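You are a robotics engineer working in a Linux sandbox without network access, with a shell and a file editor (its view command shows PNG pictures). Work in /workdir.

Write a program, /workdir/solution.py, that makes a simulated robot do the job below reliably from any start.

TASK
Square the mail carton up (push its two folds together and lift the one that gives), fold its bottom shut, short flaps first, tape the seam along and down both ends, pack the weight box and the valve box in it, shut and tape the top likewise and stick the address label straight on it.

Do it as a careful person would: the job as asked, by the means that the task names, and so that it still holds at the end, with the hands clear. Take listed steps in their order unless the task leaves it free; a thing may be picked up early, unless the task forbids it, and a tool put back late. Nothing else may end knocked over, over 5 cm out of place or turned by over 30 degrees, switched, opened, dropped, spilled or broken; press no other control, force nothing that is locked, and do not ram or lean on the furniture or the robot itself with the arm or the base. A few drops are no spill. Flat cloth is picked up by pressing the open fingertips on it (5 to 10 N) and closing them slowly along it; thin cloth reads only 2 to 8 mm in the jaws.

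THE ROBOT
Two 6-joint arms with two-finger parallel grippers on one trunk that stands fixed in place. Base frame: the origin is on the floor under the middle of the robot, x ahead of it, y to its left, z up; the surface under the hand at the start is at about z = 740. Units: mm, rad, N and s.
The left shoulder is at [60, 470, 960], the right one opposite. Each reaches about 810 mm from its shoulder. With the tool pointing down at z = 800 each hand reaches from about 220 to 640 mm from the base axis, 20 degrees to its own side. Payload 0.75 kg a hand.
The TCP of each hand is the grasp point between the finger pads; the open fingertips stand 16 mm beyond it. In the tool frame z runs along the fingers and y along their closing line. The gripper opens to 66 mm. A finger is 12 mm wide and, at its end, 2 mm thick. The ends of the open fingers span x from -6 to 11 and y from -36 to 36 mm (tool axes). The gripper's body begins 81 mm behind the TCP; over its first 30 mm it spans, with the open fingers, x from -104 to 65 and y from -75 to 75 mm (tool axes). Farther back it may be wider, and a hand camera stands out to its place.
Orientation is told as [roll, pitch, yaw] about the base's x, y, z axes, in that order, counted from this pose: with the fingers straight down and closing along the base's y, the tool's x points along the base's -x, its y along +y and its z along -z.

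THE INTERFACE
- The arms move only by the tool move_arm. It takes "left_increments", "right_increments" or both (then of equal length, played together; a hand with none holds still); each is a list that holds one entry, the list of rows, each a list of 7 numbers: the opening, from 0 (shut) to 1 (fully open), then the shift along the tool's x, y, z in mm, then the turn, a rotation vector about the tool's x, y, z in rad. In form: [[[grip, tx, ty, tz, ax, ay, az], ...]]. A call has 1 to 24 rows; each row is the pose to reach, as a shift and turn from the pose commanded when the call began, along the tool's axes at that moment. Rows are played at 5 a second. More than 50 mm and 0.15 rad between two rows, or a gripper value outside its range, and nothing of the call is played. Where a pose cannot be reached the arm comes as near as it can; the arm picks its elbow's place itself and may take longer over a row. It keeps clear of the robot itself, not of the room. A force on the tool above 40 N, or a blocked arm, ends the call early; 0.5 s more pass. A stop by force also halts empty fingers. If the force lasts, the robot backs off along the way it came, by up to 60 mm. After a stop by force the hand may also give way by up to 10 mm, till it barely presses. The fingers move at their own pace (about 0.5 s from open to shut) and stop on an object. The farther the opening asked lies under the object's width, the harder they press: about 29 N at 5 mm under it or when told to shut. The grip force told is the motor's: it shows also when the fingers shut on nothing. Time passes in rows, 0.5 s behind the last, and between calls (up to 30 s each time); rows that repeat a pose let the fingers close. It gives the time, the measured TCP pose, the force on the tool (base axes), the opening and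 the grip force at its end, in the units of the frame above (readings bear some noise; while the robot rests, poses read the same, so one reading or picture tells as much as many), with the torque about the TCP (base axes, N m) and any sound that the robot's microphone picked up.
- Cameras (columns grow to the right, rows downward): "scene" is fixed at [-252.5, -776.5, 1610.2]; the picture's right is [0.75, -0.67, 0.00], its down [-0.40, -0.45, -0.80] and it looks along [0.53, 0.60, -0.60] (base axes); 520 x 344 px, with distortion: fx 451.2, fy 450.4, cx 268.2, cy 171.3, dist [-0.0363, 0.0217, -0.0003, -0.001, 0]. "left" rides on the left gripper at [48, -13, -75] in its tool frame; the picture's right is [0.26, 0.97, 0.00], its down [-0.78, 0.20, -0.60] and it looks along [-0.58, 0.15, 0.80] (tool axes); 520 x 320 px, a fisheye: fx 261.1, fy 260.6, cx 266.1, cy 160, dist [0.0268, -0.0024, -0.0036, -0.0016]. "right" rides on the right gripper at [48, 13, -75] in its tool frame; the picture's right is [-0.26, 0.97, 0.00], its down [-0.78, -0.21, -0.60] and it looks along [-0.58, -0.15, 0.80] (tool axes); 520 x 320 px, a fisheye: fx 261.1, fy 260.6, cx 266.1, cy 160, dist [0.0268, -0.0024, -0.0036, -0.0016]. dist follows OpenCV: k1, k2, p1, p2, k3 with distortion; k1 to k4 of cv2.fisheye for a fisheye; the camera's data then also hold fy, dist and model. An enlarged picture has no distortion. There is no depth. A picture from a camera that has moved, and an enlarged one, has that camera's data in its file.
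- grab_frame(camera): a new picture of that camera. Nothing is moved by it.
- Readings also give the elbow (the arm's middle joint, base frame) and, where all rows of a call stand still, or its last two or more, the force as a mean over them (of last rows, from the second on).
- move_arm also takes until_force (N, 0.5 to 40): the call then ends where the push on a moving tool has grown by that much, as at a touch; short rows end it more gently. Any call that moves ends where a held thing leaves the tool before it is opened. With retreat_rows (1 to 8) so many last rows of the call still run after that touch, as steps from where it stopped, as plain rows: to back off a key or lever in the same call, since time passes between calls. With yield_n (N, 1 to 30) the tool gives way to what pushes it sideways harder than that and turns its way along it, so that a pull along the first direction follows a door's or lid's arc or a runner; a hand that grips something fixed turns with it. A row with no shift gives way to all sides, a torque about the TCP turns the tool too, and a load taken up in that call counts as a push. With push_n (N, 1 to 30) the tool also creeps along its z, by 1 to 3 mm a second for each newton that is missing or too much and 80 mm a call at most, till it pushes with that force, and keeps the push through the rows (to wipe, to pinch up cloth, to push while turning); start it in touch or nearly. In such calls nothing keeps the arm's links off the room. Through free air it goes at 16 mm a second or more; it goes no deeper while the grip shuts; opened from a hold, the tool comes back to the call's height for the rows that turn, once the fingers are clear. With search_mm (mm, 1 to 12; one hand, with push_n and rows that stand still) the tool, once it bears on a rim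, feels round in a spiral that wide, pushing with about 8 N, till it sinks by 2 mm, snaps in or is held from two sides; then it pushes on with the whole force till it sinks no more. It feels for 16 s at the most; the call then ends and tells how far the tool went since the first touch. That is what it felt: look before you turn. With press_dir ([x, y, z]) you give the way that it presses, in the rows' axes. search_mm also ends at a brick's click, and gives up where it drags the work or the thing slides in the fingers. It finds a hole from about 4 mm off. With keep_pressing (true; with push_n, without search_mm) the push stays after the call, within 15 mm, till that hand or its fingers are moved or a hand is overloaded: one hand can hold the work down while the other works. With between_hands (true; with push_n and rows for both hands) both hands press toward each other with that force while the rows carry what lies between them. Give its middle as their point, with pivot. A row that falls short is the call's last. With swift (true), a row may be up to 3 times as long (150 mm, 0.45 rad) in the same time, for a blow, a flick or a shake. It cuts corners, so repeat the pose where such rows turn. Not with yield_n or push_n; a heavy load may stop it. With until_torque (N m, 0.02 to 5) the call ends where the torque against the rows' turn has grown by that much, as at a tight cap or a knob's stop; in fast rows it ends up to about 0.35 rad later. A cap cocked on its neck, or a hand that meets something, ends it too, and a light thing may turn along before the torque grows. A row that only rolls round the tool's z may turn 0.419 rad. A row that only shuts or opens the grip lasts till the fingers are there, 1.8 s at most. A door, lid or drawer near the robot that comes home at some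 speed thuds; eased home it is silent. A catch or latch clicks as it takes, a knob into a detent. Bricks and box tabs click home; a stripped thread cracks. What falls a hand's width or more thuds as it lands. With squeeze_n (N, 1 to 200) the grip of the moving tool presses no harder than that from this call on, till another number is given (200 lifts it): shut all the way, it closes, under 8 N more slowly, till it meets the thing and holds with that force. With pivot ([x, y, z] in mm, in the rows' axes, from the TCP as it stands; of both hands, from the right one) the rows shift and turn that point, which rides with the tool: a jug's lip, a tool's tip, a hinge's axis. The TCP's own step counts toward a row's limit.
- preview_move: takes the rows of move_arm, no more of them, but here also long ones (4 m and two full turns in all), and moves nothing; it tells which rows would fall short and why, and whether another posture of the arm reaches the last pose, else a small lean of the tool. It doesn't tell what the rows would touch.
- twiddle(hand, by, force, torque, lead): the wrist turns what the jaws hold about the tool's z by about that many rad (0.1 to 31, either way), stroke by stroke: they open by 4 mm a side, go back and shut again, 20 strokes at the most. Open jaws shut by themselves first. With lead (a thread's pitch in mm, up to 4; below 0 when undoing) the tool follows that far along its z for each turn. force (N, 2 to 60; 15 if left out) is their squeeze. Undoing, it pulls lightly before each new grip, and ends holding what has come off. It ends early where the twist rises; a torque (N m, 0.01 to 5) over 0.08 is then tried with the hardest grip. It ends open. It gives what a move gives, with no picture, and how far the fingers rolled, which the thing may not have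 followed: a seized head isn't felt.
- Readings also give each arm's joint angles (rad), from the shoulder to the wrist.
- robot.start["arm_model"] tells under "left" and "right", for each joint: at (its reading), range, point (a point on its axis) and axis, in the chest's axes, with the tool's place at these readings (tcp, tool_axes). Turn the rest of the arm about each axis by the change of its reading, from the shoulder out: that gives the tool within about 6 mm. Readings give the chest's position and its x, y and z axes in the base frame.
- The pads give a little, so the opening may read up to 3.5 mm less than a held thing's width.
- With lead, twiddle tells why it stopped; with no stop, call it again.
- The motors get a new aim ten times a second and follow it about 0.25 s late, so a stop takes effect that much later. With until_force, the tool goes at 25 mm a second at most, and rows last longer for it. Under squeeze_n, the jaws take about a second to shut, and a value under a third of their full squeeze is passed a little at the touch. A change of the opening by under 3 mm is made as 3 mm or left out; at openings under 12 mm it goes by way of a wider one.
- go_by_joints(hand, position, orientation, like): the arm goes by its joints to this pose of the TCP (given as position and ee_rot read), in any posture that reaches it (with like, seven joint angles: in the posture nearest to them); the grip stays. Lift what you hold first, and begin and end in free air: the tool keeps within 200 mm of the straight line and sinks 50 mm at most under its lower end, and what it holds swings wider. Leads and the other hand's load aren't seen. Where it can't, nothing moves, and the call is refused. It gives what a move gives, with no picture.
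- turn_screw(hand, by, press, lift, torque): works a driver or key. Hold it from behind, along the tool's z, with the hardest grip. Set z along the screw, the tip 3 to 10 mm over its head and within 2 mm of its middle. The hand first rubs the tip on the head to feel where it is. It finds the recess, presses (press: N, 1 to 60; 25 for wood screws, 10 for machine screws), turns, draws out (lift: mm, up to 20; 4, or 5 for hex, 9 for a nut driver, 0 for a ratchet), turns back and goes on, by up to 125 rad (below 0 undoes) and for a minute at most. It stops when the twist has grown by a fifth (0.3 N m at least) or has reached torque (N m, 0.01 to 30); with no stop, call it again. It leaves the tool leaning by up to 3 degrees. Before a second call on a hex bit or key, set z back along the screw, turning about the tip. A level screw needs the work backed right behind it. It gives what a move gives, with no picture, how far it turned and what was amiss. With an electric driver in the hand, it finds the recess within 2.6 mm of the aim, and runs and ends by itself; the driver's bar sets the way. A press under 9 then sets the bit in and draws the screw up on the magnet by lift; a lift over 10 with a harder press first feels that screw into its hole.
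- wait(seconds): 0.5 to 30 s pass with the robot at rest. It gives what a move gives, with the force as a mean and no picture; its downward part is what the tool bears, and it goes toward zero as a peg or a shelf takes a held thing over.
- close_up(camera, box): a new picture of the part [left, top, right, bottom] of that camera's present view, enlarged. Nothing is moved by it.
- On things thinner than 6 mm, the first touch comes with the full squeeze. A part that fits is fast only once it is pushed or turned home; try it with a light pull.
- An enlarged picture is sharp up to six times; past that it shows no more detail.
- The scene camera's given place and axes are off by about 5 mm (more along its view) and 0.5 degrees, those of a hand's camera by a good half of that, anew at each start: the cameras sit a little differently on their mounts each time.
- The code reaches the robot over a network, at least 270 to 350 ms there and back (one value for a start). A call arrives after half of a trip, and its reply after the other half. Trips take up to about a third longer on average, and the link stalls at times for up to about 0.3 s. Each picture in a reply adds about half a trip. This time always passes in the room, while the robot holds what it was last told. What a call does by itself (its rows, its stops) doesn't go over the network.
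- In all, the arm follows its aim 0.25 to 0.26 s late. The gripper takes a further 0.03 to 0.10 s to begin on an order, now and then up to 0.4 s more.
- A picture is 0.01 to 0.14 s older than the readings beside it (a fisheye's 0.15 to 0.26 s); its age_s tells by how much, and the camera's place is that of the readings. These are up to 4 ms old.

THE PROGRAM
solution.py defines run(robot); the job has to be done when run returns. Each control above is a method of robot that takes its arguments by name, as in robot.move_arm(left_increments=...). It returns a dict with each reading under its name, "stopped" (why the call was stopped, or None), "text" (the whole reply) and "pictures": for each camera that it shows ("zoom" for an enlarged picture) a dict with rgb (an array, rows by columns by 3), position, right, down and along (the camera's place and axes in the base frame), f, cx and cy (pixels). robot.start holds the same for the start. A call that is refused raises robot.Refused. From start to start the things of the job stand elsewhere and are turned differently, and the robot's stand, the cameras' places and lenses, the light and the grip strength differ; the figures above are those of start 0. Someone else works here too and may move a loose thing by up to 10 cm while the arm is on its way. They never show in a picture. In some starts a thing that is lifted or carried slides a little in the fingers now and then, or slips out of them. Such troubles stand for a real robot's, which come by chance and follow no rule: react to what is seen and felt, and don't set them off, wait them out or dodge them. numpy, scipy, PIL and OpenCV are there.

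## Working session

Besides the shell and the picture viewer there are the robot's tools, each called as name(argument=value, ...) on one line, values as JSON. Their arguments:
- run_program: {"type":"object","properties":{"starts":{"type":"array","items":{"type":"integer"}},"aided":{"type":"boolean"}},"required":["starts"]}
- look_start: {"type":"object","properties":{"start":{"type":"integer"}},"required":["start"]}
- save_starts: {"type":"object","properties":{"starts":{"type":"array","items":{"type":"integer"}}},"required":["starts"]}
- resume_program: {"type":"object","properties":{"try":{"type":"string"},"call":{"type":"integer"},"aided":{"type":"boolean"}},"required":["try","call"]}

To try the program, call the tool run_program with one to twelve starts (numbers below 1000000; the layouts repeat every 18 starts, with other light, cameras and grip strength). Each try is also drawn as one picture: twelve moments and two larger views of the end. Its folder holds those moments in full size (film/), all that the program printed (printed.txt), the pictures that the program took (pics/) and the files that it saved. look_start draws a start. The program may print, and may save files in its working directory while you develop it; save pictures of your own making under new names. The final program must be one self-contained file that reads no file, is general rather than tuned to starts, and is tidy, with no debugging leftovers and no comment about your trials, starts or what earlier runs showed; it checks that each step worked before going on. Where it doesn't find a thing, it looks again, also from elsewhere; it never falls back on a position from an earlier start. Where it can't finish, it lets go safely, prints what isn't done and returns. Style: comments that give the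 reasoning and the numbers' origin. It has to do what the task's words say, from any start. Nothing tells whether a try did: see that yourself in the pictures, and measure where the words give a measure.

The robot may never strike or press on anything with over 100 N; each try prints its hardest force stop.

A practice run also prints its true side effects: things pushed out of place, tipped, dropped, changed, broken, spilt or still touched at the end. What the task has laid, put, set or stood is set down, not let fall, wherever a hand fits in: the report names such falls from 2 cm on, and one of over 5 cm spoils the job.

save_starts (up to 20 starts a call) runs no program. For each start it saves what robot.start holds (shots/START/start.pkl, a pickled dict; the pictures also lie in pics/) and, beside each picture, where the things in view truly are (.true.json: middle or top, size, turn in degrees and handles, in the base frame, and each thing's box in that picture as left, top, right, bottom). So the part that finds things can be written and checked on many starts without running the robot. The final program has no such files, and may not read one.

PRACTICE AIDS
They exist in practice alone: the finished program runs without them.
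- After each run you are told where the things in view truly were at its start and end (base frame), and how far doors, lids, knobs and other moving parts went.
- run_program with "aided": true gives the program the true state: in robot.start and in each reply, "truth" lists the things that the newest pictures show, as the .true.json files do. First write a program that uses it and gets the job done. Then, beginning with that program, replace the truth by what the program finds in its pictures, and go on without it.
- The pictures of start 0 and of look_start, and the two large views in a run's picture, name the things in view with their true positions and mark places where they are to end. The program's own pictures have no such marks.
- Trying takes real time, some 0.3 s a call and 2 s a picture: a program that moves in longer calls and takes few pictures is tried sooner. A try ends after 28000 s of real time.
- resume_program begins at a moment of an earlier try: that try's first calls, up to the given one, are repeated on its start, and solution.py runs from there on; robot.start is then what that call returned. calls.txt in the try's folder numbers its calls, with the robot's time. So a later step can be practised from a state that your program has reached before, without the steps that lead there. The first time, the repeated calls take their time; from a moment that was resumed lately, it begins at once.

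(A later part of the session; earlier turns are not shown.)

```bash
cd /workdir && cat src/1_core.py src/3_things.py
```

```text
"""Squares up, packs, tapes and labels the mail carton with two soft arms.

Units are mm, rad, N and s, in the base frame, unless a name or comment says degrees.
The file has four parts: the arms, the vision, the shapes of the things, and the job.
"""
import re
from collections import namedtuple
from contextlib import suppress
from functools import lru_cache, partial
from itertools import product

import cv2
import numpy as np
from scipy.ndimage import map_coordinates
from scipy.spatial import cKDTree
from scipy.spatial.transform import Rotation

TABLE = 740.0
SIDE = {'left': 1, 'right': -1}
ZERO = np.zeros(3)
UP = np.array([0.0, 0.0, 1.0])


class Trouble(Exception):
    """A step did not go as planned."""


def check(ok, what):
    if not ok:
        raise Trouble(what)


def vec(*v):
    return np.array(v, float)


def unit(v):
    return v / np.linalg.norm(v, axis=-1, keepdims=True)


def shortest(angle):
    """The least turn that does the same to a thing that is alike both ways round."""
    return (angle + np.pi / 2) % np.pi - np.pi / 2


def rx(a):
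    c, s = np.cos(a), np.sin(a)
    return np.array([[1, 0, 0], [0, c, -s], [0, s, c]])


def ry(a):
    c, s = np.cos(a), np.sin(a)
    return np.array([[c, 0, s], [0, 1, 0], [-s, 0, c]])


def rz(a):
    c, s = np.cos(a), np.sin(a)
    return np.array([[c, -s, 0], [s, c, 0], [0, 0, 1]])


def turn(v):
    return Rotation.from_rotvec(v).as_matrix()


def turn_of(R):
    return Rotation.from_matrix(R).as_rotvec()


# ---------------------------------------------------------------------------- the arms

DOWN = np.diag([-1.0, 1.0, -1.0])     # tool axes with the fingers down, closing along y
TIP = vec(0, 0, 16)                   # the fingertips' middle in the tool frame
# Links and ranges are those of robot.start["arm_model"].
UPPER, CRANK = np.hypot(60, 300), np.arctan2(60, 300)
FOREARM, HAND = 300, 200
LOW = vec(-3.054, -1.815, 0.035, -3.054, -1.833, -3.054)
HIGH = vec(3.054, 1.222, 3.107, 3.054, 2.199, 3.054)
FLANGE = ry(np.pi / 2)
STIFF = vec(140, 225, 225, 100, 135, 30)   # N m/rad, measured by pressing on the table

# Where a hand is to be: TCP, tool axes, opening (None keeps it) and the force it is to exert.
Aim = namedtuple('Aim', 'p R grip push', defaults=(None, ZERO))


class Arm:
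    """Kinematics and state of one arm.

    The few degrees by which the hand lies off its reading behave like a constant offset in each
    joint. `cal` holds those six offsets, the shoulder's shift, and the turn and shift of the hand
    camera on its mount; `SPREAD` is how far off each may be expected to be.
    """
    SPREAD = np.r_[[0.04] * 6, [5] * 3, [0.006] * 3, [3] * 3]

    def __init__(self, name):
        self.name, self.side = name, SIDE[name]
        self.shoulder = vec(60, 470 * self.side, 960)
        self.cal = np.zeros(15)
        self.bias = np.zeros(6)       # what is left of the joints' lag, learnt in free air
        self.grip = 1.0
        self.tip = TIP                # the point of the hand that pushes

    def chain(self, q):
        """Nominal TCP and tool axes, and each joint's axis and a point on it."""
        waist = rz(q[0])
        fore = waist @ ry(q[1] + q[2] - np.pi / 2)
        rolled = fore @ rx(q[3])
        R = rolled @ ry(q[4]) @ rx(q[5]) @ FLANGE
        elbow = self.shoulder + waist @ ry(q[1]) @ vec(60, 0, 300)
        wrist = elbow + FOREARM * fore[:, 0]
        axes = np.array([UP, waist[:, 1], waist[:, 1], fore[:, 0], rolled[:, 1], R[:, 2]])
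        points = np.array([self.shoulder, self.shoulder, elbow, wrist, wrist, wrist])
        return wrist + HAND * R[:, 2], R, axes, points

    def solve(self, p, R, near=None):
        """Nominal joints for a pose: the wrist posture nearest to `near`, else the less twisted."""
        w = p - HAND * R[:, 2] - self.shoulder
        d = np.linalg.norm(w)
        if not 40 < d < UPPER + FOREARM - 0.01:
            return None
        q1 = np.arctan2(w[1], w[0])
        q2 = np.arccos(w[2] / d) - np.arccos((UPPER**2 + d * d - FOREARM**2) / (2 * UPPER * d)) - CRANK
        q3 = np.pi - np.arccos((UPPER**2 + FOREARM**2 - d * d) / (2 * UPPER * FOREARM)) + CRANK
        M = (rz(q1) @ ry(q2 + q3 - np.pi / 2)).T @ R @ FLANGE.T
        bend = np.arccos(np.clip(M[0, 0], -1, 1))
        if near is not None and bend < 0.06:      # straight wrist: the forearm keeps its roll
            M = rx(-near[3]) @ M
            q5 = np.arctan2(-M[2, 0], M[0, 0])
            M = ry(-q5) @ M
            return vec(q1, q2, q3, near[3], q5, np.arctan2(M[2, 1], M[1, 1]))
        both = [vec(q1, q2, q3, np.arctan2(s * M[1, 0], -s * M[2, 0]), s * bend,
                    np.arctan2(s * M[0, 1], s * M[0, 2])) for s in (1, -1)]
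        if near is None:
            return min(both, key=lambda q: abs(q[3]) + 0.3 * abs(q[5]) + 9 * (margin(q) < 0.1))
        return min(both, key=lambda q: np.abs(q - near)[3:].sum())

    def pose(self, q):
        """True TCP and tool axes at the joint readings q."""
        p, R = self.chain(q + self.cal[:6])[:2]
        return p + self.cal[6:9], R

    def joints(self, aim, near=None):
        """Joint readings at which the hand truly is at the aim."""
        q = self.solve(aim.p - self.cal[6:9], aim.R, None if near is None else near + self.cal[:6])
        return None if q is None else q - self.cal[:6]

    def place(self, view):
        """True place and axes of the hand camera when it took the view."""
        p, R = self.pose(view.q)
        return p + R @ (view.origin + self.cal[12:]), R @ turn(self.cal[9:12]) @ view.axes

    def give(self, q, push):
        """How far the soft joints must be told past q for the hand's tip to exert `push`."""
        p, R, axes, points = self.chain(q)
        return np.einsum('ij,ij->i', axes, np.cross(p + R @ self.tip - points, push)) / 1000 / STIFF

    def lag(self, q, sense):
        """Where the joints come to rest off their command, given the sense each last moved in.

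        Friction holds a joint back and the links' weight sags shoulder and elbow; the numbers
        (kg, and mrad per N m) are fitted to commands against readings in free air.
        """
        _, R, axes, points = self.chain(q)
        hand = points[3] + 90 * R[:, 2] - 15 * R[:, 0]
        masses = ((0.8, hand), (0.6, points[3]), (0.9, points[2]))
        shoulder, elbow = (axes[j] @ np.cross(sum(m * (c - points[j]) for m, c in masses), UP) * 9.81e-3
                           for j in (1, 2))
        friction = vec(3.4, 8 + 1.4 * abs(shoulder), 8, 4.3, 4, 4.8)
        return -(sense * friction + vec(0, 2.45 * shoulder, 1.15 * elbow, 0, 0, 0)) / 1000

    def read(self, reply):
        name = self.name
        self.told = (np.array(reply[name + '_position']),
                     Rotation.from_euler('xyz', reply[name + '_ee_rot']).as_matrix() @ DOWN)
        q = np.delete(reply[name + '_joint angles'], 2)       # the third of the seven is fixed
        q = q * (vec(-1, 1, 1, -1, 1, -1) if self.side > 0 else 1)
        fine = self.solve(*self.told, q)                      # the pose has more digits
        self.now = fine if fine is not None and np.abs(fine - q).max() < 0.02 else q
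        self.gap = reply[name + '_finger_gap']

    def restart(self, sense=np.zeros(6)):
        """Takes the arm as it stands for its aim. After a stop the robot does the same."""
        self.q, self.sense, self.push, self.bias = self.now.copy(), sense, ZERO, np.zeros(6)
        self.sent = self.chain(self.q - self.lag(self.q, sense))[:2]

    @property
    def aim(self):
        return Aim(*self.pose(self.q), self.grip, self.push)

    @property
    def p(self):
        return self.pose(self.now)[0]

    @property
    def R(self):
        return self.pose(self.now)[1]

    def point(self, point=TIP):
        """Where a point of the hand is."""
        return self.p + self.R @ point


def margin(q):
    """How far the joints are from the ends of their ranges."""
    return -1.0 if q is None else np.minimum(q - LOW, HIGH - q).min()


class Rig:
    """Moves both arms to true poses in the base frame."""

    def __init__(self, robot):
        self.robot = robot
        self.arms = {name: Arm(name) for name in SIDE}
        self.left, self.right = self.arms.values()
        self.heard = []
        self.trail = {}           # hand: the rows that it has played since a point to go back to
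        self.take(robot.start)
        for arm in self.arms.values():
            arm.restart()
            arm.sent = (arm.sent[0], DOWN)

    def take(self, reply):
        if 'left_position' in reply:
            for arm in self.arms.values():
                arm.read(reply)
        for sounds in re.findall(r'heard: (.*)', reply.get('text', '')):
            self.heard += re.findall(r'\w+', sounds)
        return reply

    def wait(self, seconds):
        self.take(self.robot.wait(seconds=seconds))

    def play(self, tracks, **options):
        """Plays, for each hand, a list of (joints, opening, push); the lists are equally long."""
        arms = [self.arms[name] for name in tracks]
        last = [(a.q + a.give(a.q, a.push), a.sense, a.sent) for a in arms]
        rows = []
        for points in zip(*tracks.values()):
            goal = []
            for a, (q, _, push), (before, sense, _) in zip(arms, points, last):
                q = q + a.give(q, push)
                sense = np.clip(sense + (q - before) / 0.002, -1, 1)
                goal.append((q, sense, a.chain(q - a.lag(q, sense) - a.bias)[:2]))
            legs = [(*old[2], new[2][0] - old[2][0], turn_of(old[2][1].T @ new[2][1]))
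                    for old, new in zip(last, goal)]
            n = 1 + int(max(max(np.linalg.norm(d) / 49, np.linalg.norm(w) / 0.147) for _, _, d, w in legs))
            rows += [[((p + d * i / n, R @ turn(w * i / n)), new[1], *point)
                      for (p, R, d, w), new, point in zip(legs, goal, points)] for i in range(1, n + 1)]
            last = goal
        for first in range(0, len(rows), 24):
            part = rows[first:first + 24]
            for k, a in enumerate(arms):
                p0, R0 = a.sent
                options[a.name + '_increments'] = [[
                    np.r_[grip, R0.T @ (p - p0), turn_of(R0.T @ R)].tolist()
                    for (p, R), _, _, grip, _ in (row[k] for row in part)]]
            reply = self.take(self.robot.move_arm(**options))
            if reply['stopped']:
                gaps = [sum(np.abs(r[2] - a.now).max() for a, r in zip(arms, row)) for row in part]
                part = part[:np.argmin(gaps) + 1]
            for k, a in enumerate(arms):
                a.sent, a.sense, a.q, a.grip, a.push = part[-1][k]
                self.trail.get(a.name, []).extend(row[k][2:] for row in part)
                if reply['stopped']:
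                    a.restart()
            check(not reply['stopped'], 'an arm was stopped on its way')

    def mark(self, *names):
        self.trail = {name: [(self.arms[name].q, self.arms[name].grip, self.arms[name].push)] for name in names}

    def retrace(self):
        """Goes back to the mark the way it came, which is known to be clear."""
        trail, self.trail = self.trail, {}
        if trail:
            rows = max(map(len, trail.values()))
            self.play({name: (track + track[-1:] * (rows - len(track)))[::-1] for name, track in trail.items()})

    def move(self, paths, step=20, twist=0.12, hold=0, **options):
        """Moves in straight lines through lists of aims, at most `step` mm and `twist` rad a row."""
        paths = {name: [path] if isinstance(path, Aim) else path for name, path in paths.items()}
        here = {name: self.arms[name].aim for name in paths}
        tracks = {name: [(self.arms[name].q,)] for name in paths}
        for aims in zip(*paths.values()):
            legs = {name: (here[name], aim if aim.grip is not None else aim._replace(grip=here[name].grip),
                           turn_of(here[name].R.T @ aim.R)) for name, aim in zip(paths, aims)}
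            n = int(np.ceil(max(max(np.linalg.norm(b.p - a.p) / step, np.linalg.norm(w) / twist,
                                    np.linalg.norm(b.push - a.push) / 4, 1) for a, b, w in legs.values())))
            for name, (a, b, w) in legs.items():
                for t in np.arange(1, n + 1) / n:
                    before = tracks[name][-1][0]
                    q = self.arms[name].joints(Aim(a.p + (b.p - a.p) * t, a.R @ turn(w * t)), before)
                    check(margin(q) > 0.02 and np.abs(q - before).max() < 1, 'a place is out of reach')
                    tracks[name].append((q, b.grip, a.push + (b.push - a.push) * t))
                here[name] = b
        self.play({name: track[1:] + track[-1:] * hold for name, track in tracks.items()}, **options)

    def swing(self, name, way, grip):
        """Goes joint by joint, through free air, along a list of joint readings."""
        track = [self.arms[name].q]
        for q in way:
            n = 1 + int(np.abs((q - track[-1]) / (0.07, 0.07, 0.07, 0.12, 0.12, 0.14)).max())
            track += list(np.linspace(track[-1], q, n + 1)[1:])
        self.play({name: [(q, grip, ZERO) for q in track[1:]]})
        self.arrive(name)

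    def arrive(self, *names):
        """Near its own body the robot falls short without a word and counts on from there."""
        for name in names:
            arm = self.arms[name]
            aim, q = arm.aim, arm.q
            if np.linalg.norm(arm.p - aim.p) > 14 or np.linalg.norm(turn_of(arm.R.T @ aim.R)) > 0.06:
                arm.restart(arm.sense)
                check(np.abs(q - arm.q).max() < 0.3, 'an arm fell short')
                self.play({name: [(arm.q + (q - arm.q) * t, arm.grip, ZERO) for t in (.25, .5, .75, 1)]})
                check(np.linalg.norm(arm.p - aim.p) < 14, 'an arm fell short')

    def settle(self, *names, within=1.5):
        """Works off what the hands stand off their aims. Only in free air: a touch would be learnt."""
        self.arrive(*names)
        for _ in range(4):
            tracks = {}
            for name in names:
                arm = self.arms[name]
                aim = arm.aim
                if max(np.linalg.norm(arm.p - aim.p), 80 * np.linalg.norm(turn_of(arm.R.T @ aim.R))) < within:
                    continue
                error = arm.q - arm.now
                off = np.abs(error) > 0.0012 * within
                # A joint that has to turn back first crosses its friction band, which lag() adds.
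                gain = np.where(np.sign(error) * arm.sense > 0.5, 0.9, 0.4)
                arm.bias = np.where(off, np.clip(arm.bias - gain * error, -0.025, 0.025), arm.bias)
                arm.sense = np.where(off, np.sign(error), arm.sense)
                tracks[name] = [(arm.q, arm.grip, arm.push)]
            if not tracks:
                return
            self.play(tracks)


# ---------------------------------------------------------------------------- the things
# All sizes are measured on the things. A pose x begins with x, y and yaw on the table.

EYE = np.eye(3)
CARD = 3.5                    # thickness of the card
WIDE, LONG = 85, 120          # half the carton between its creases, across and along the seam
DEEP = {'long': 51, 'short': 47}      # from its middle to the creases of the flaps
FLAP = 86
FACE = DEEP['long'] + CARD / 2        # from its middle to a shut face
END = LONG + CARD                     # ... to the outside of an end wall
RIM = DEEP['long'] + FLAP             # ... and to the edge of an open flap
BOTTOM_UP, UPRIGHT = TABLE + RIM - 1, TABLE + FACE     # heights of its middle


def carton_blocks(shear, upper=(0, 0, 0), lower=(0, 0, 0)):
    """The carton with z along its tube and y along the seam; shear 0 is square, -pi/2 flat.

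    upper and lower give how far the short flaps, the long flap at +x and that at -x are folded in.
    """
    across = vec(np.cos(shear), np.sin(shear), 0)
    blocks = []
    for s in (1, -1):
        walls = (('long', s * WIDE * across, rz((1 - s) * np.pi / 2), LONG - 0.4, 1 + (s < 0)),
                 ('short', vec(0, s * LONG, 0), rz(shear + s * np.pi / 2), WIDE - 2.4, 0))
        for kind, inner, R, half, k in walls:         # R's x is the wall's outward normal
            middle = inner + R[:, 0] * CARD / 2
            blocks.append((middle, R, (CARD / 2, half + 1, DEEP[kind])))
            for end, folds in ((1, upper), (-1, lower)):
                F = R @ ry(-end * folds[k])
                blocks.append((middle + end * (DEEP[kind] * UP + FLAP / 2 * F[:, 2]), F,
                               (CARD / 2, half - 1, FLAP / 2)))
    return blocks


def lying_middle(x):
    """Middle and axes of the carton as it lies on its front wall, bottom towards the robot.

    x holds the pose of the front wall and the angle by which the carton is open.
    """
    R = rz(x[2]) @ ry(-np.pi / 2)
    return vec(x[0], x[1], TABLE) + R @ vec(CARD + WIDE * np.sin(x[3]), -WIDE * np.cos(x[3]), 0), R


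def lying(x):
    return shape(carton_blocks(x[3] - np.pi / 2), *lying_middle(x), 'card')


def flat(x):
    return lying((*x[:3], 0.035))        # the folds keep it 2 degrees open


def standing(x, height):
    """The carton on end; x goes on with its shear and the folds of its upper flaps."""
    lower = (np.pi / 2,) * 3 if height == UPRIGHT else (0, 0, 0)
    return shape(carton_blocks(x[3], x[4:7], lower), vec(x[0], x[1], height), rz(x[2]), 'card')


def solid(body, yaw):
    """One block round the whole shape."""
    points = corners(body).reshape(-1, 3) @ rz(yaw)
    low, high = points.min(0), points.max(0)
    return shape([((low + high) / 2, EYE, (high - low) / 2)], ZERO, rz(yaw))


BOXES = {'weight box': ('blue', vec(120, 55, 36)), 'valve box': ('yellow', vec(110, 52, 40))}


def box(name, x, base=TABLE, less=0):
    colour, size = BOXES[name]
    return shape([((size - less)[2] / 2 * UP, EYE, (size - less) / 2)], vec(x[0], x[1], base), rz(x[2]), colour)


def box_seen(name, x, base=TABLE):
    return box(name, x, base, vec(0.7, 0.7, 3.3))      # its colour ends short of its edges


LABEL_Z = TABLE + 75          # height of the label on its feeder
LABEL_HALF = vec(57, 38, 0.3)


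def label(x, z=LABEL_Z):
    """The label, whose white blooms by 1 mm; its x points from the free end into the feeder."""
    return shape([(ZERO, EYE, LABEL_HALF + (1, 1, 0))], vec(x[0], x[1], z - 1), rz(x[2]), 'white')


def feeder(x):
    """The feeder and the label's free end, which is rigid and must not be pressed on."""
    return shape([((26, 0, -37.5), EYE, (59, 60, 37.5)), (ZERO, EYE, LABEL_HALF + 4 * UP)],
                 vec(x[0], x[1], LABEL_Z), rz(x[2]))


# The tape gun's frame: x towards its nose, z along the roller's axis, up as it lies.
GUN_Z = TABLE + 29
ROLLER = vec(141, -50.5, 0)           # the roller's middle
ROLLER_R = 12
HANDLE = ((-88, -17, 0), EYE, (62.5, 10, 13.5))
HUB = [((36, 10.5, 25), rz(a), (36, 7.2, 0.5)) for a in np.arange(8) * np.pi / 8]      # a disc
GUN_RED = shape([HANDLE] + HUB, ZERO, EYE, 'red')
GUN_BULK = shape([HANDLE, ((120, -38, 0), EYE, (33, 25, 29))]
                 + [((37, 10, 0), rz(a), (53, 22, 29)) for a in np.arange(4) * np.pi / 4], ZERO, EYE)


def gun(x, part=GUN_RED):
    return moved(part, vec(x[0], x[1], GUN_Z), rz(x[2]))


PLATFORM = shape([((0, 0, 805), EYE, (181, 700, 34))], ZERO, EYE)      # the robot's own, with its margin


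@lru_cache(None)
def hand(name, grip):
    """A gripper in its tool frame: rail, housing, camera, wrist and the tapering fingers."""
    jaw, lens = 33 * grip, -13 * SIDE[name]
    spans = [((-25, -75, -111), (25, 75, -81)), ((-104, -22, -135), (-25, 22, -85)),
             ((25, lens - 9, -100), (62, lens + 9, -66)), ((-32, -32, -230), (32, 32, -111))]
    for tip, root, half, thick in ((16, 0, 7, 5), (0, -15, 9, 10), (-15, -32, 12, 17), (-32, -50, 15, 24),
                                   (-50, -81, 20, 38)):
        spans += [((-half, jaw, root), (half, jaw + thick, tip)), ((-half, -jaw - thick, root), (half, -jaw, tip))]
    body = shape([(np.add(a, b) / 2, EYE, np.subtract(b, a) / 2) for a, b in spans], ZERO, EYE)
    return body, cloud(body)
```

```bash
cd /workdir && cat src/4_paths.py
```

```text
# ---------------------------------------------------------------------------- the paths
# A path is a dict of legs, in order; a leg gives each hand that takes part a list of aims.
# Angles of the carton and its flaps are in degrees.

class Place:
    """An upright frame at a pose x on the table and at a height."""

    def __init__(self, x, z):
        self.p, self.R, self.yaw = vec(x[0], x[1], z), rz(x[2]), x[2]

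    def at(self, *point):
        return self.p + self.R @ point

    def local(self, p):
        return self.R.T @ (p - self.p)

    def aim(self, point, R, grip, push=ZERO, tip=TIP):
        """The aim that brings `tip`, a point of the hand, to a point; all given in this frame."""
        return Aim(self.at(*(point - R @ tip)), self.R @ R, grip, self.R @ push)


def side_on(side, lean):
    """Fingers down and closing along x, the hand leaning out along y, its housing turned in."""
    return rx(-side * lean) @ rz(-side * np.pi / 2) @ DOWN


def both(aim, *rows, **options):
    """A leg in which each hand does the same on its own side."""
    return {name: [aim(side, *row, **options) for row in rows] for name, side in SIDE.items()}


def dragging(x, goal, near):
    """Slides the flat carton to the goal under both hands' fingertips, `near` mm off its middle."""
    def at(t, up=0, force=0):
        carton = Place(x[:3] + (goal[:3] - x[:3]) * t, TABLE)
        return both(lambda side: carton.aim(vec(-near, side * 100, 10 + up), side_on(side, 0.26), 0.6, -force * UP), ())

    return {'above': at(0, 110), 'near': at(0, 14), 'press': chained(at(0), at(0, force=9)),
            'drag': chained(*[at(t, force=9) for t in (0.25, 0.5, 0.75, 1)]), 'off': chained(at(1), at(1, 110))}


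FOLD_TIPS = {'left': vec(-6, 0, 16), 'right': vec(2, -33, 16)}     # fingertip edges in the folds


def squaring(x, shift, lean, height=10):
    """Opens the flat carton and overbends it, so that it springs back to square.

    The card's hinges lie at its inner faces, so each fold ends in a notch. A fingertip sits in
    each, the right one `height` over the table, and they press with about 15 N by an overlap
    of 12 mm each. The right fold is the one that gives: it is lifted along its arc round the
    front wall, which the left hand lets slide to the right by `shift`, away from the feeder.
    """
    c = Place(x, TABLE)
    fold, start = 116 - shift, np.degrees(x[3]) * (x[3] > 0.12)

    def left(y, z, lean):
        return c.aim(vec(0, y, z), side_on(1, lean), 0.6, tip=FOLD_TIPS['left'])

    def notch(angle, press, fold=fold, up=0):
        a, radius = np.radians(angle), 168 - press
        point = vec(0, fold - 237.5 - radius * np.cos(a), max(height, 6 + radius * np.sin(a)) + up)
        return c.aim(point, rx(0.3) @ DOWN, 1, tip=FOLD_TIPS['right'])

    def opening(*angles):
        leg = {'left': [], 'right': []}
        for angle in np.maximum(angles, start):
            part = np.clip((angle - max(start, 20)) / 70, 0, 1)
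            overlap = np.interp(angle, (8, 30, 60, 90), (12, 10, 5, 2))
            slant = np.interp(angle, (20, 90), (lean, 0.85))      # keeps the housing off the rising wall
            y = 116 - shift * part
            leg['left'].append(left(y - overlap, max(2, 12 * np.sin(slant) - 0.5), slant))
            leg['right'].append(notch(angle, np.interp(angle, (20, 40, 90), (0, 6, 10)), y + overlap))
        return leg

    slant = np.interp(start, (20, 90), (lean, 0.85))
    # The left arm goes first: pushing at full stretch, its joints' friction would read as an overload.
    return {'above': {'left': [left(136, 130, slant)], 'right': [notch(start, -18, 116, 118)]},
            'near': {'left': [left(136, 20, slant)], 'right': [notch(start, -18, 116, 8)]},
            'low': {'left': [left(128, 2, slant)], 'right': [notch(start, -15, 116)]},
            'back up': {'left': opening(0)['left']},
            'press': {'right': opening(0)['right']},
            'lift': opening(8, 16, 23),
            'open': opening(30, 40, 50, 60, 70, 80, 90),
            'pin': {'right': [notch(95, 14, fold + 2)]},
            'leave': {'left': [left(fold + 40, 14, 0.85), left(fold + 50, 100, 0.7)]},
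            'over': {'right': [notch(a, np.interp(a, (105, 134), (12, 4))) for a in (100, 106, 113, 120, 127, 134)]},
            'back': {'right': [notch(a, 3) for a in (130, 120, 110, 100, 90)]},
            'off': {'right': [notch(90, -12, fold - 8), notch(90, -70, fold - 50)]}}


def clamp(p, R, gap, rolls, force=0, tilt=0):
    """Both hands' fingertips flat on the end walls of a carton with axes R, in line with p.

    Fingertips slip on card unless they lie flat, or tilt by 0.3 at most towards their camera.
    """
    leg = {}
    for (name, side), roll in zip(SIDE.items(), rolls):
        hand_axes = R @ ry(roll - np.pi / 2) @ rx(side * np.pi / 2) @ ry(-tilt)
        tip = TIP + (6 * min(1, 8 * tilt), 0, 0)
        leg[name] = [Aim(p + R[:, 1] * side * (END + gap) - hand_axes @ tip, hand_axes, 0.9, -side * force * R[:, 1])]
    return leg


def chained(*legs):
    return {name: [aim for leg in legs for aim in leg[name]] for name in legs[0]}


CLAMP = 8         # N; 7 N on flat fingertips lift the empty carton


def clamped(at, lift, steps, above):
    """Legs of a move with the carton between the hands; at(t, up, gap, force) runs from t 0 to 1."""
    return {'above': at(0, above, 26, 0),
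            'near': at(0, 0, 14, 0),
            'press': chained(at(0, 0, 0, 0), at(0, 0, 0, CLAMP)),
            'lift': at(0, lift(0), 0, CLAMP),
            'turn': chained(*[at(t, lift(t), 0, CLAMP) for t in np.arange(1, steps + 1) / steps]),
            'down': at(1, 0, 0, CLAMP),
            'off': chained(at(1, 0, 0, 0), at(1, 0, 12, 0), at(1, 60, 30, 0))}


def standing_up(x, goal):
    """Takes the lying carton between the hands and stands it, bottom up, at the goal."""
    start, end = lying_middle(x)[0], vec(goal[0], goal[1], BOTTOM_UP)

    def at(t, up, gap, force):
        R = rz(x[2] + (goal[2] - x[2]) * t) @ ry((t - 1) * np.pi / 2)
        return clamp(start + (end - start) * t + up * UP + R @ (24, 0, 8), R, gap, (-np.pi / 2,) * 2, force)

    return clamped(at, lambda t: 30 + 25 * np.sin(np.pi * t), 12, 90)


def turning(x, goal, turned):
    """Takes the standing carton to the goal; `turned` is how it stands at first and at last.

    That is 0 for bottom up and 1 for upright; in between its open flaps swing past the robot and
    the wrists roll from housing up to housing down. They hold 30 mm from the middle and tilt up
    at the end, which keeps the housings off the table.
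    """
    hold, over = 30, turned[1] - turned[0]
    x = vec(x[0], x[1], min(x[2], 0.52))      # as far as the right wrist bends; the squeeze aligns the carton

    def at(t, up, gap, force):
        a = np.pi * (turned[0] + over * t)
        pose = x[:3] + (goal[:3] - x[:3]) * t
        z = max((RIM - 1 - hold) * np.cos(a), -(FACE + hold) * np.cos(a)) + (WIDE + CARD) * np.sin(a)
        return clamp(vec(pose[0] + 35 * np.sin(a), pose[1], TABLE + z + up), rz(pose[2]) @ ry(a), gap,
                     (np.pi - 0.3, np.pi), force, np.interp(a, (np.pi / 2, np.pi), (0, 0.27)))

    return clamped(at, lambda t: over * (25 + 30 * np.sin(np.pi * t) ** 2), 2 + 18 * over, 50)


def on_flap(kind, angle, radius, off, force):
    """Outward distance and height of a point on a flap's outer face, and of a push on it."""
    a, out = np.radians(angle), CARD + off
    crease = WIDE if kind == 'long' else LONG
    return (crease - radius * np.sin(a) + out * np.cos(a), DEEP[kind] + radius * np.cos(a) + out * np.sin(a),
            -force * np.cos(a), -force * np.sin(a))


def folding_short(carton):
    """Folds both short flaps at once, so that the pushes cancel and the light carton stays put.

    A flap comes to rest at 0.6 of the angle it was held at, and the long flaps jam on a short
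    one that stands under 84 degrees. So they are bent in to 150.
    """
    def aim(side, angle, force=0, off=0, up=0):
        y, z, push_y, push_z = on_flap('short', angle, np.interp(angle, (70, 110, 147), (55, 50, 54)), off, force)
        # Leaning keeps the two housings apart; deep in, the finger has to be steeper than the flap.
        lean = np.interp(angle, (0, 90, 147), (0.75, 0.58, 0.38) if side > 0 else (0.6, 0.5, 0.28))
        return carton.aim(vec(0, side * y, z + up), side_on(side, lean), 0.6, vec(0, side * push_y, push_z))

    return {'above': both(aim, (0,), off=55, up=30),
            'near': both(aim, (0,), off=22),
            'fold': both(aim, (0, 2), *[(a, 4) for a in (20, 45, 70, 90, 110, 130, 147)]),
            'back': both(aim, (130,), (110,), (80,)),
            'off': both(aim, (45,), off=25, up=60)}


HOLD = 19         # N on the shut flaps; the table then holds the carton against 8 N from the side


def folding_long(carton, start):
    """Folds both long flaps at once from the angle `start`, each with the inner finger of a hand.

    Then the left hand slides over the seam and holds both. It rocks on the way, so that the outer
    finger passes over the wall's edge and the inner one over the seam.
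    """
    def aim(side, angle, force=0, off=0, up=0, back=0, slide=0, rock=0):
        x, z, push_x, push_z = on_flap('long', angle, np.interp(angle, (20, 60), (75, 62)), off, force)
        # The leaning fingers first touch with their flanks, 10 mm out each: in line, they turn nothing.
        y = 65 - 10 * side - back
        z += 4 * np.sin(np.radians(angle)) + 35 * abs(rock)       # the leaning tip's low corner
        lean = np.interp(angle, (30, 90), (1.0, 0.85)) if side > 0 else 0.8      # the left one reaches far
        return carton.aim(vec(side * (x + 35 - slide), y, z + up), ry(rock) @ side_on(side, lean), 1,
                          vec(side * push_x, 0, push_z))

    angles = np.linspace(start, 90, 9)
    return {'above': both(aim, (start,), off=22, up=45),
            'near': both(aim, (start,), off=22),
            'fold': both(aim, *[(a, 5) for a in angles]),
            'apart': {'right': [aim(-1, 90, 6, back=90)]},
            'span': {'left': [aim(1, 90, force, slide=slide, rock=rock) for slide, rock, force in (
                (0, -0.08, 5), (15, -0.08, 5), (15, 0.08, 6), (50, 0.08, 6), (58, 0, 8), (58, 0, HOLD))]},
            'off': {'right': [aim(-1, 90, back=100, up=15), aim(-1, 90, back=175, up=90)]}}


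def spreading(carton):
    """Bends the long top flaps outwards: a hand with a box needs 3 mm more than lies between them."""
    def aim(side, angle, force=0, off=0, up=0):
        x, z, push_x, push_z = on_flap('long', -angle, 68, -CARD - 3 - off, -force)
        return carton.aim(vec(side * x, 60, z + up), side_on(side, 0.8), 0, vec(side * push_x, 0, push_z))

    return {'above': both(aim, (0,), off=14, up=50),
            'near': both(aim, (0,), off=14),
            'fold': both(aim, *[(a, 3) for a in range(0, 67, 11)]),
            'off': chained(both(aim, (30,), off=10), both(aim, (30,), off=10, up=60))}


# A grasp from above: its shift along the box, and the hand's pitch, turn and sideways lean.
Grasp = namedtuple('Grasp', 'shift pitch turn lean')


def box_aim(name, x, grasp, base, grip):
    """A hand on a box whose bottom is at `base`."""
    R = rz(grasp.turn) @ rx(grasp.lean) @ ry(-grasp.pitch) @ DOWN
    return Place(x, base).aim(vec(grasp.shift, 0, BOXES[name][1][2] - 3), R, grip, tip=ZERO)


def carrying(name, x, goal, grasp, back=0, up=10):
    """Takes a box from x to the goal with the left hand, drawing it `back` towards the robot first.

    Beside the robot's platform the hand has to lean away; the box aligns itself in the jaws.
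    """
    def at(x, up, grip=0, lean=0):
        return box_aim(name, x, grasp._replace(lean=lean), TABLE + up, grip)

    free, goal = x - (back, 0, 0), vec(*goal[:2], x[2] + shortest(goal[2] - x[2]))
    lean = grasp.lean
    grip = at(x, 0, 1, lean)
    near = grip._replace(p=grip.p - (28 + 35 * abs(lean)) * grip.R[:, 2])      # in along the fingers
    legs = {'above': [near._replace(p=near.p + 55 * UP)], 'near': [near], 'grip': [grip],
            'lift': [at(x, 8 + 25 * abs(lean), 0, lean)],
            'carry': [at(free, 8 + 25 * abs(lean), 0, lean), at(free, up + 25 * abs(lean), 0, lean), at(goal, up), at(goal, 8)],
            'down': [at(goal, -1)], 'off': [at(goal, -1, 1), at(goal, 90, 1)]}
    return {leg: {'left': aims} for leg, aims in legs.items()}


PACK_GRASP = Grasp(0, 0.15, 0, 0)       # pitched, so that the housing clears the spread flap
OVER_FLAPS = UPRIGHT + RIM + 10


def packing(name, x, carton, base):
    """Takes a box from x and sets it down across the carton's middle.

    The boxes are stacked there because the short flaps' edges swing to 34 mm from the middle.
    """
    x = vec(*x[:2], carton.yaw + shortest(x[2] - carton.yaw))
    inside = (*carton.at(-4, 0, 0)[:2], carton.yaw)
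    beside = (*(0.25 * x[:2] + 0.75 * carton.at(0, END + 75, 0)[:2]), carton.yaw)

    def at(x, base, grip=0):
        return box_aim(name, x, PACK_GRASP, base, grip)

    return {'above': {'right': [at(x, TABLE + 70, 1)]},
            'near': {'right': [at(x, TABLE + 28, 1)]},
            'grip': {'right': [at(x, TABLE, 1)]},
            'lift': {'right': [at(x, TABLE + 20)]},
            'carry': {'right': [at(x, TABLE + 60), at(beside, OVER_FLAPS), at(inside, OVER_FLAPS)]},
            'lower': {'right': [at(inside, base + 18)]},
            'down': {'right': [at(inside, base - 1)]},
            'off': {'right': [at(inside, base - 1, 1), at(inside, OVER_FLAPS, 1)]}}


# The gun is too heavy to hold level by friction. It is picked with the hand upright and then let
# pivot in the jaws until its handle rests against the housing; GUN_HELD is how it then sits:
# the tilt between hand and gun, and the TCP's x, y and z in the gun's frame.
GUN_PICK = vec(0, -42, -17.6, 2)
GUN_HELD = vec(0.87, -52.8, -17.9, -9.8)


def gun_in_hand(held):
    """The gun's origin and axes in the tool frame."""
    R = (ry(-held[0]) @ rx(np.pi)).T
    return -R @ held[1:4], R


def gun_lifting(x):
    def at(up, grip, tilt=0):
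        return {'right': [Place(x, GUN_Z + up).aim(GUN_PICK[1:], ry(-tilt) @ rx(np.pi), grip, tip=ZERO)]}

    return {'above': at(110, 0.9), 'near': at(35, 0.9), 'grip': at(0, 0.9),
            'lift': chained(at(25, 0), at(60, 0, 0.25), at(100, 0, 0.5), at(150, 0, 0.75))}


def taping(carton, held, force):
    """Rolls tape up the near end wall, along the seam and down the far one, 60 mm on each wall.

    Tape takes only where the roller presses with over 4 N. The roller would catch on the edges,
    so it is lifted round them and pressed on only once it has landed. The gun leans as the arm's
    reach allows, and on the far wall so far that its blade stays clear. Halfway, when the tape
    holds the flaps, the left hand makes way and pins the carton beside the seam.
    """
    origin, axes = gun_in_hand(held)
    wall, top = END + ROLLER_R, FACE + ROLLER_R

    def roller(y, z, lean, push_y=0, push_z=0):
        R = rx(-lean) @ np.array([[0, 0, -1], [0, -1, 0], [-1, 0, 0]])
        push = vec(0, push_y, push_z + 2)         # the gun's weight comes to 2 N at the roller
        give = 3 * (push @ R[:, 1]) * R[:, 1] + 0.3 * push       # mm a newton, of the jaws and of the card
        return carton.aim(vec(0, y, z) + give, R @ axes.T, 0, push, origin + axes @ ROLLER)

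    def seam(*ys):
        return [roller(y, top, np.interp(y, (-112, -40, 114), (-0.5, 0, 0.75)), 0, -force - 2) for y in ys]

    def pin(up, force=0):
        return carton.aim(vec(70, 70 + up / 3, FACE + 2 + up), ry(0.7) @ side_on(1, 0.7), 0, -force * UP)

    return {'show': {'right': [roller(-240, 15, 0)]},
            'near': {'right': [roller(-160, 3, -0.6)]},
            'touch': {'right': [roller(-wall, 3, -0.6), roller(-wall, 3, -0.6, force)]},
            'up': {'right': [roller(-wall, 42, -0.6, force)]},
            'corner': {'right': [roller(-wall - 3, 42, -0.6), roller(-wall, top + 8, -0.55), roller(-112, top + 8, -0.5),
                                 roller(-112, top, -0.5), *seam(-112)]},
            'start': {'right': seam(-94, -76, -58, -40)},
            'pin': {'left': [carton.aim(vec(0, 55, FACE + 30), side_on(1, 0.85), 1), pin(25), pin(0), pin(0, HOLD)]},
            'along': {'right': seam(-14, 12, 38, 64, 90, 115)},
            'over': {'right': [roller(115, top, 0.75), roller(124, top + 3, 0.8), roller(wall, top - 3, 0.85),
                               roller(wall + 4, 50, 0.9), roller(wall + 4, 39, 0.9)]},
            'press': {'right': [roller(wall, 39, 0.9), roller(wall, 39, 0.9, -force)]},
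            'down': {'right': [roller(wall, -1, 0.9, -force)]},
            'cut': {'right': [roller(wall, -1, 0.75, -5), roller(wall + 3, -1, 0.62, -5), roller(155, 0, 0.6),
                              roller(155, 40, 0.4), roller(150, 110, 0.2)]},
            'off': {'left': [pin(0), pin(60)], 'right': [roller(100, 130, 0), roller(-150, 130, 0)]}}


PINCH = 19        # mm of the label's free end that the jaws take


def label_aim(edge, point, pitch, skew, grip):
    """The left hand with its fingertips at a point in the frame of the label's free edge."""
    return edge.aim(vec(*point), ry(pitch) @ rz(skew) @ rx(-np.pi / 2) @ ry(np.pi / 2), grip)


def peeling(x, skew):
    """Pinches the label's free end, the hand turned by `skew`, and draws it off back and up."""
    edge = Place((*Place(x, 0).at(-LABEL_HALF[0], 0, 0)[:2], x[2]), LABEL_Z)

    def at(grip, *points):
        return {'left': [label_aim(edge, (a, a * np.tan(skew) * (a < -30), z), 0.3, skew, grip) for a, z in points]}

    return {'above': at(0.4, (-40, 60)), 'near': at(0.4, (-20, 2)), 'grip': at(0.4, (PINCH, -3)),
            'peel': at(0, (16, 5), (10, 15), (0, 30), (-20, 60), (-25, 130))}


def labelling(carton, across, skew):
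    """Lays the label lengthwise on the flap at `across`, its drooping far end first.

    The right hand presses that end on, the left one lets go and the right one wipes the rest down.
    """
    far = -57
    edge = Place((*carton.at(across, far, 0)[:2], carton.yaw - np.pi / 2), carton.p[2] + FACE + 7)

    def left(grip, *points):
        return [label_aim(edge, (-y, 0, z), 0.45, skew, grip) for y, z in points]

    def right(y, up, force=0):
        return carton.aim(vec(across, far + y, FACE + up), side_on(-1, 0.5), 0.5, -force * UP)

    return {'above': {'left': left(0, (70, 110))},
            'lay': {'left': left(0, (70, 62), (78, 50), (88, 30), (93, 12))},
            'come': {'right': [right(19, 80)]},
            'press': {'right': [right(19, 15), right(19, 0), right(19, 0, 8)]},
            'half': {'left': left(0, (93, 3)), 'right': [right(57, 0, 8)]},
            'open': {'left': left(0.2, (93, 8))},
            'out': {'left': left(0.2, (130, 22), (200, 90))},
            'wipe': {'right': [right(104, 0, 8)]},
            'off': {'right': [right(104, 0), right(104, 60), right(-60, 120)]}}
```

```bash
cd /workdir && cat src/5_plan.py src/6_look.py
```

```text
# ---------------------------------------------------------------------------- the planning

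REST = {'left': vec(-0.18, -0.28, 1.9, 0, 1.52, -0.18), 'right': vec(-0.32, -0.25, 1.87, 0, 1.52, -0.32)}
AMPLE = 20        # mm of room beyond which one plan is as good as another


def slack(q):
    """Room left to a straight elbow in mm, and to the joints' ends and a straight wrist at 150 mm a rad."""
    if q is None:
        return -99
    reach = (UPPER + FOREARM) * (1 - np.cos(max(0, q[2] - CRANK) / 2))
    return min(reach - 1, 150 * min(margin(q) - 0.02, abs(q[4]) - 0.05))


def sampled(aims):
    yield aims[0]
    for a, b in zip(aims, aims[1:]):
        w = turn_of(a.R.T @ b.R)
        n = 1 + int(max(np.linalg.norm(b.p - a.p) / 22, np.linalg.norm(w) / 0.2))
        for t in np.arange(1, n + 1) / n:
            yield Aim(a.p + (b.p - a.p) * t, a.R @ turn(w * t), b.grip)


def aims_of(path, name):
    return [aim for leg in path.values() for aim in leg.get(name, [])]


def best(options, room, cost=lambda option: 0, floor=-np.inf, ample=AMPLE):
    """The option with the most room for its cost, and that room.

    room(option, floor) counts up to `ample`, and may give up once it is under the floor.
    """
    options = sorted(options, key=cost)
    check(options, 'there is no free place')
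    top, choice = floor - cost(options[0]), options[0]
    for option in options:
        if top >= ample - cost(option):
            break
        value = min(ample, room(option, top + cost(option))) - cost(option)
        if value > top:
            top, choice = value, option
    return choice, top + cost(choice)


class Planner(Rig):
    """Knows what stands on the table and keeps the hands clear of it."""

    def __init__(self, robot):
        super().__init__(robot)
        self.things = {}                                   # name: shape
        self.loads = {}                                    # hand: points of what it holds, tool frame
        self.table = np.zeros(PLAN.shape[:2])              # how far inside the table's edge a cell is
        self.tall = np.full(PLAN.shape[:2], 999.0)         # how far from the leaflet's easel

    def obstacles(self, *but, other=None):
        """The things but those named; with `other`, also the hand that is not that one."""
        hands = [moved(hand(a.name, round(a.grip, 1))[0], a.p, a.R) for a in self.arms.values()
                 if other not in (None, a.name)]
        return joined(PLATFORM, *hands, *[body for name, body in self.things.items() if name not in but])

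    def clearance(self, points, obstacles):
        easel = np.maximum(on_plan(self.tall, points), points[:, 2] - 1005).min()
        return min(easel, distance(points, obstacles))

    def rehearse(self, name, aims, obstacles=None, load=None, floor=-np.inf):
        """The least room that a hand has along its aims, and the joints it should begin with."""
        arm, poses = self.arms[name], list(sampled(aims))

        def reach(q, floor):
            room = slack(q)
            for pose in poses[1:]:
                if room <= max(floor, -99):
                    break
                before, q = q, arm.joints(pose, q)
                room = min(room, slack(q) if q is not None and np.abs(q - before).max() < 1.5 else -99)
            return min(room, AMPLE)

        first = arm.joints(poses[0])
        if first is None:
            return -99, None
        flipped = arm.joints(poses[0], first * (1, 1, 1, 1, -1, 1) - np.pi * np.sign(first) * (0, 0, 0, 1, 0, 1))
        first, room = best((first, flipped), lambda q, top: reach(q, max(top, floor)))
        for pose in poses if obstacles else ():
            if room <= floor:
                break
            points = hand(name, round(pose.grip, 1))[1]
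            if load is not None and pose.grip == 0:
                points = np.vstack([points, load])
            room = min(room, self.clearance(pose.p + points @ pose.R.T, obstacles))
        return room, first

    def judge(self, paths, obstacles, floor=-np.inf, load=None):
        """The least room on any of the paths; it looks at reach first, which is quicker."""
        room = AMPLE
        for against, path, name in product((None, obstacles), paths, SIDE):
            aims = aims_of(path, name)
            if aims and room > floor:
                room = min(room, self.rehearse(name, aims, against, load, floor)[0])
        return room

    def travel(self, name, goal, grip=None):
        """Swings a hand to an aim or to joint readings by the shortest way that is clear."""
        arm = self.arms[name]
        if isinstance(goal, Aim):
            goal, grip = arm.joints(goal), goal.grip
        check(margin(goal) > 0.02, 'a place is out of reach')
        grip = arm.grip if grip is None else grip
        obstacles = self.obstacles(other=name)
        points = hand(name, round(max(grip, arm.grip), 1))[1]
        if name in self.loads:
            points = np.vstack([points, self.loads[name]])

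        def room(q):
            p, R = arm.pose(q)
            placed = p + points @ R.T
            return min(self.clearance(placed, obstacles), placed[:, 2].min() - TABLE, 2 * AMPLE)

        def raised(q):
            p, R = arm.pose(q)
            home = unit((arm.shoulder - p) * (1, 1, 0))
            ups = [arm.joints(Aim(p + up * UP + back * home, R), q) for up, back in ((70, 0), (60, 70), (170, 70))]
            return [[]] + [[up] for up in ups if margin(up) > 0.1 and np.abs(up - q).max() < 1.2]

        ends = room(arm.q), room(goal)

        def score(way, floor):
            value = AMPLE
            for a, b in zip([arm.q, *way], way):
                n = 2 + int(np.abs((b - a) * (3, 3, 3, 1, 1, 1)).max() / 0.2)
                for q in np.linspace(a, b, n)[1:]:
                    # The room asked for grows with the distance from either end, which may be tight.
                    wanted = min(2 * AMPLE, *[e + 40 * np.abs(q - end).max() for e, end in zip(ends, (arm.q, goal))])
                    value = min(value, AMPLE + room(q) - wanted)
                    if value <= floor:
                        return value
            return value

        ways = [a + via + b + [goal] for via in ([], [REST[name]]) for a in raised(arm.q) for b in raised(goal)]
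        self.swing(name, best(ways, score, lambda way: np.abs(np.diff([arm.q, *way], axis=0)).max(1).sum())[0], grip)

    def approach(self, path, *names):
        """Brings the hands to their first aims of a path, in wrist postures that last through it."""
        for name in names or SIDE:
            aims = aims_of(path, name)
            if aims:
                room, q = self.rehearse(name, aims)
                check(room > -6, 'a place is out of reach')
                self.travel(name, q, aims[0].grip)


# ---------------------------------------------------------------------------- the looking

# Postures to survey the table from. Two of each arm look along its own side. The others are spread
# so that their pictures of the flat carton fix the arm's offsets to about 1.5 mm at the fingertips.
SURVEY = {
    'left': [(-0.08, -0.03, 1.66, -0.6, 1.52, -1.55), (-0.67, 0.19, 1.37, -0.51, 1.26, -2.08),
             (-0.96, 0.65, 1.15, -0.33, 0.49, -1.96), (-1.3, 0.66, 0.83, 0.32, 1.83, -1.08),
             (-1.46, 0.78, 1.06, 0.94, 1.06, 0.06), (-1.16, -0.15, 2.29, 0.59, 0.54, -0.83),
             (-0.51, 0.43, 1.68, -0.98, 1.27, -0.19), (-0.82, 0.79, 0.95, -0.75, 1.56, 1.01),
             (-0.78, 0.22, 2.02, -1.25, 0.48, 1.38)],
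    'right': [(-0.55, -0.79, 2.49, 0.64, 0.98, -2.17), (0.4, 0.35, 1.75, 0.75, 1.72, -1.4),
              (1.18, 0.47, 1.37, -0.57, 1.35, -0.66), (1.39, -0.2, 2.41, -1.25, 0.89, -1.99),
              (0.78, 0.4, 1.54, -0.43, 1.66, 1.2), (-0.11, 0.12, 2.0, 0.2, 1.52, -0.02),
              (-0.52, -0.52, 2.38, 1.01, 1.27, 0.62), (-0.07, -0.1, 1.74, 0.59, 1.6, 1.42),
              (-0.61, 0.22, 1.33, 0.49, 1.95, 0.99)]}
ANYWHERE = vec(50, 50, 0.3)       # spread of a pose that the pictures alone are to settle
SEEN = {'carton': flat, 'weight box': partial(box_seen, 'weight box'), 'valve box': partial(box_seen, 'valve box'),
        'label': label, 'tape gun': gun}


class Looker(Planner):
    """Finds the things and keeps their poses in self.x."""

    def __init__(self, robot):
        super().__init__(robot)
        self.stand = Stand()
        self.first = {name: View(picture, self.arms.get(name, self.stand))
                      for name, picture in robot.start['pictures'].items()}
        self.x = {}
        self.height = None        # of the carton's middle, once it stands
        self.tries = 0            # how often the present step has failed

    def view(self, camera):
        picture = self.take(self.robot.grab_frame(camera=camera))['pictures'][camera]
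        return View(picture, self.arms.get(camera, self.stand))

    def close_up(self, point, radius):
        uv = self.first['scene'].pixels(point + radius * np.vstack([EYE, -EYE]))[0]
        size = vec(*self.first['scene'].hue.shape[1::-1])
        box = np.r_[np.clip(uv.min(0) - 12, 0, size - 60), np.clip(uv.max(0) + 12, 60, size)]
        return View(self.robot.close_up(camera='scene', box=[int(v) for v in box])['pictures']['zoom'], self.stand)

    def model(self, name):
        if name != 'carton':
            return SEEN[name]
        return partial(standing, height=self.height) if self.height else lying

    def place(self, name, x):
        self.x[name] = x = vec(*x)
        if name == 'carton':
            self.things[name] = solid(self.model(name)(x), x[2])
        else:
            self.things[name] = box(name, x) if name in BOXES else feeder(x) if name == 'label' else gun(x, GUN_BULK)

    def survey(self):
        for name in SIDE:
            self.swing(name, [REST[name]], 1)
        views = [self.view('scene')]
        for name, postures in SURVEY.items():
            for q in postures:
                self.swing(name, [vec(*q) + (0.06 * self.tries, 0, 0, 0, 0, 0)], 1)
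                views.append(self.view(name))
            self.swing(name, [REST[name]], 1)
        self.calibrate(views + [self.view('scene')])

    def calibrate(self, views):
        """Fits the offsets of arms and cameras together with the things, and maps the table."""
        change = np.linalg.norm(cv2.GaussianBlur(views[0].hue - views[-1].hue, (0, 0), 1.5), axis=2)
        check(cv2.erode(np.uint8(change > 0.15), np.ones((3, 3))).sum() < 600, 'something moved during the survey')
        x = {}

        def together(start, gates):
            def model(v):
                self.left.cal, self.right.cal, self.stand.cal = np.split(v[:36], (15, 30))
                return [SEEN[name](pose) for name, pose in zip(x, v[36:].reshape(-1, 3))]

            poses = np.concatenate(list(x.values()))
            found = fit(views, model, np.r_[np.zeros(36), poses],
                        np.r_[Arm.SPREAD, Arm.SPREAD, Stand.SPREAD, np.tile(ANYWHERE, len(x))], np.r_[start, poses], gates)
            x.update(zip(list(x), found.x[36:].reshape(-1, 3)))
            check(found.points > 1500 and found.wrong < 0.06, 'the pictures of the table disagree')
            return found.x[:36]

        self.left.cal, self.right.cal, self.stand.cal = np.split(np.zeros(36), (15, 30))
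        x['carton'] = search(views, flat, np.arange(-0.8, 1, 0.08), around(vec(420, -100), 300))
        offsets = together(np.zeros(36), (40, 30, 24, 16, 10, 6, 4, 3, 3))
        beside = (depth(footprint(flat(x['carton']), PLAN[0, 0], PLAN.shape[:2])) < -15) & (PLAN[..., 0] < 720)
        left = PLAN[..., 1] > x['carton'][1]
        half_turn = np.arange(-1.5, 1.6, 0.1)
        for name in ('weight box', 'valve box', 'label', 'tape gun'):
            start = search(views, SEEN[name], half_turn, beside & (~left if name == 'tape gun' else left))
            found = find(views, SEEN[name], [start], ANYWHERE)
            check(sure(found), f'the {name} is not to be seen')
            x[name] = found.x
        together(offsets, (6, 4, 3, 3))
        for name, pose in x.items():
            self.place(name, np.r_[pose, 0.035] if name == 'carton' else pose)
        # The table is where two views show it or a known thing lies; behind that stands the easel.
        known = np.any([footprint(body, PLAN[0, 0], PLAN.shape[:2]) for body in self.things.values()], 0)
        seen = np.uint8((votes(views, 'table', TABLE) >= 2) | known)
        seen = filled(cv2.morphologyEx(seen, cv2.MORPH_CLOSE, np.ones((9, 9)), borderValue=0))
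        self.table = depth(seen)
        self.tall = -depth(~seen & (PLAN[..., 0] > 560))

    def outlook(self, name, point, away):
        """Brings a hand's camera to look down at a point from `away` mm; each new try, from elsewhere."""
        arm, lens = self.arms[name], self.first[name]
        bearing = np.arctan2(*(point - arm.shoulder)[1::-1])
        obstacles = self.obstacles(other=name)

        def aim(option):
            R = rz(bearing + option[0]) @ ry(-option[1]) @ DOWN
            return Aim(point - R @ (lens.origin + away * lens.axes[:, 2]), R, 1)

        wanted = 0.5 * np.sin(2.1 * self.tries)
        option, room = best(product(np.arange(-5, 6) * 0.25, (-0.15, 0, 0.15, 0.3, 0.45, 0.6)),
                            lambda option, floor: self.rehearse(name, [aim(option)], obstacles, None, floor)[0],
                            lambda option: 4 * abs(option[0] - wanted) + 6 * abs(option[1]))
        if room > 5:
            self.travel(name, aim(option))

    def look(self, name, *hands, stay=()):
        """Finds a thing anew, from outlooks of some hands and from where others `stay`."""
        x, model = self.x[name], self.model(name)
        points = corners(model(x)).reshape(-1, 3)
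        point, radius = (points.min(0) + points.max(0)) / 2, np.ptp(points, axis=0).max() / 2
        for hand_name in hands:
            self.outlook(hand_name, point, 200 + radius)
        views = [self.view(hand_name) for hand_name in hands + stay] + [self.close_up(point, radius + 60)]
        guesses, spread = [x], np.r_[ANYWHERE, (0.06, 0.1, 0.4, 0.4) if self.height else (0.4,)][:len(x)]
        if len(x) > 3 and hands:          # card springs back, by more or less than expected
            guesses += [np.r_[x[:3], a] for a in (0.035, 0.5, 1, 1.5)] if len(x) == 4 else [
                np.r_[x[:5], a, a] for a in (-0.4, 0, 0.9, 1.55)]
        found = find(views, model, guesses, spread)
        check(sure(found), f'the {name} is not to be seen')
        self.place(name, found.x)
        return self.x[name]

    def glance(self, name, *hands):
        """A last look from where the hands are, since someone may have moved the thing."""
        before = self.x[name]
        x = self.look(name, stay=hands)
        check(np.linalg.norm(x[:2] - before[:2]) < 12 and abs(x[2] - before[2]) < 0.12, f'the {name} has moved')
        return x
```

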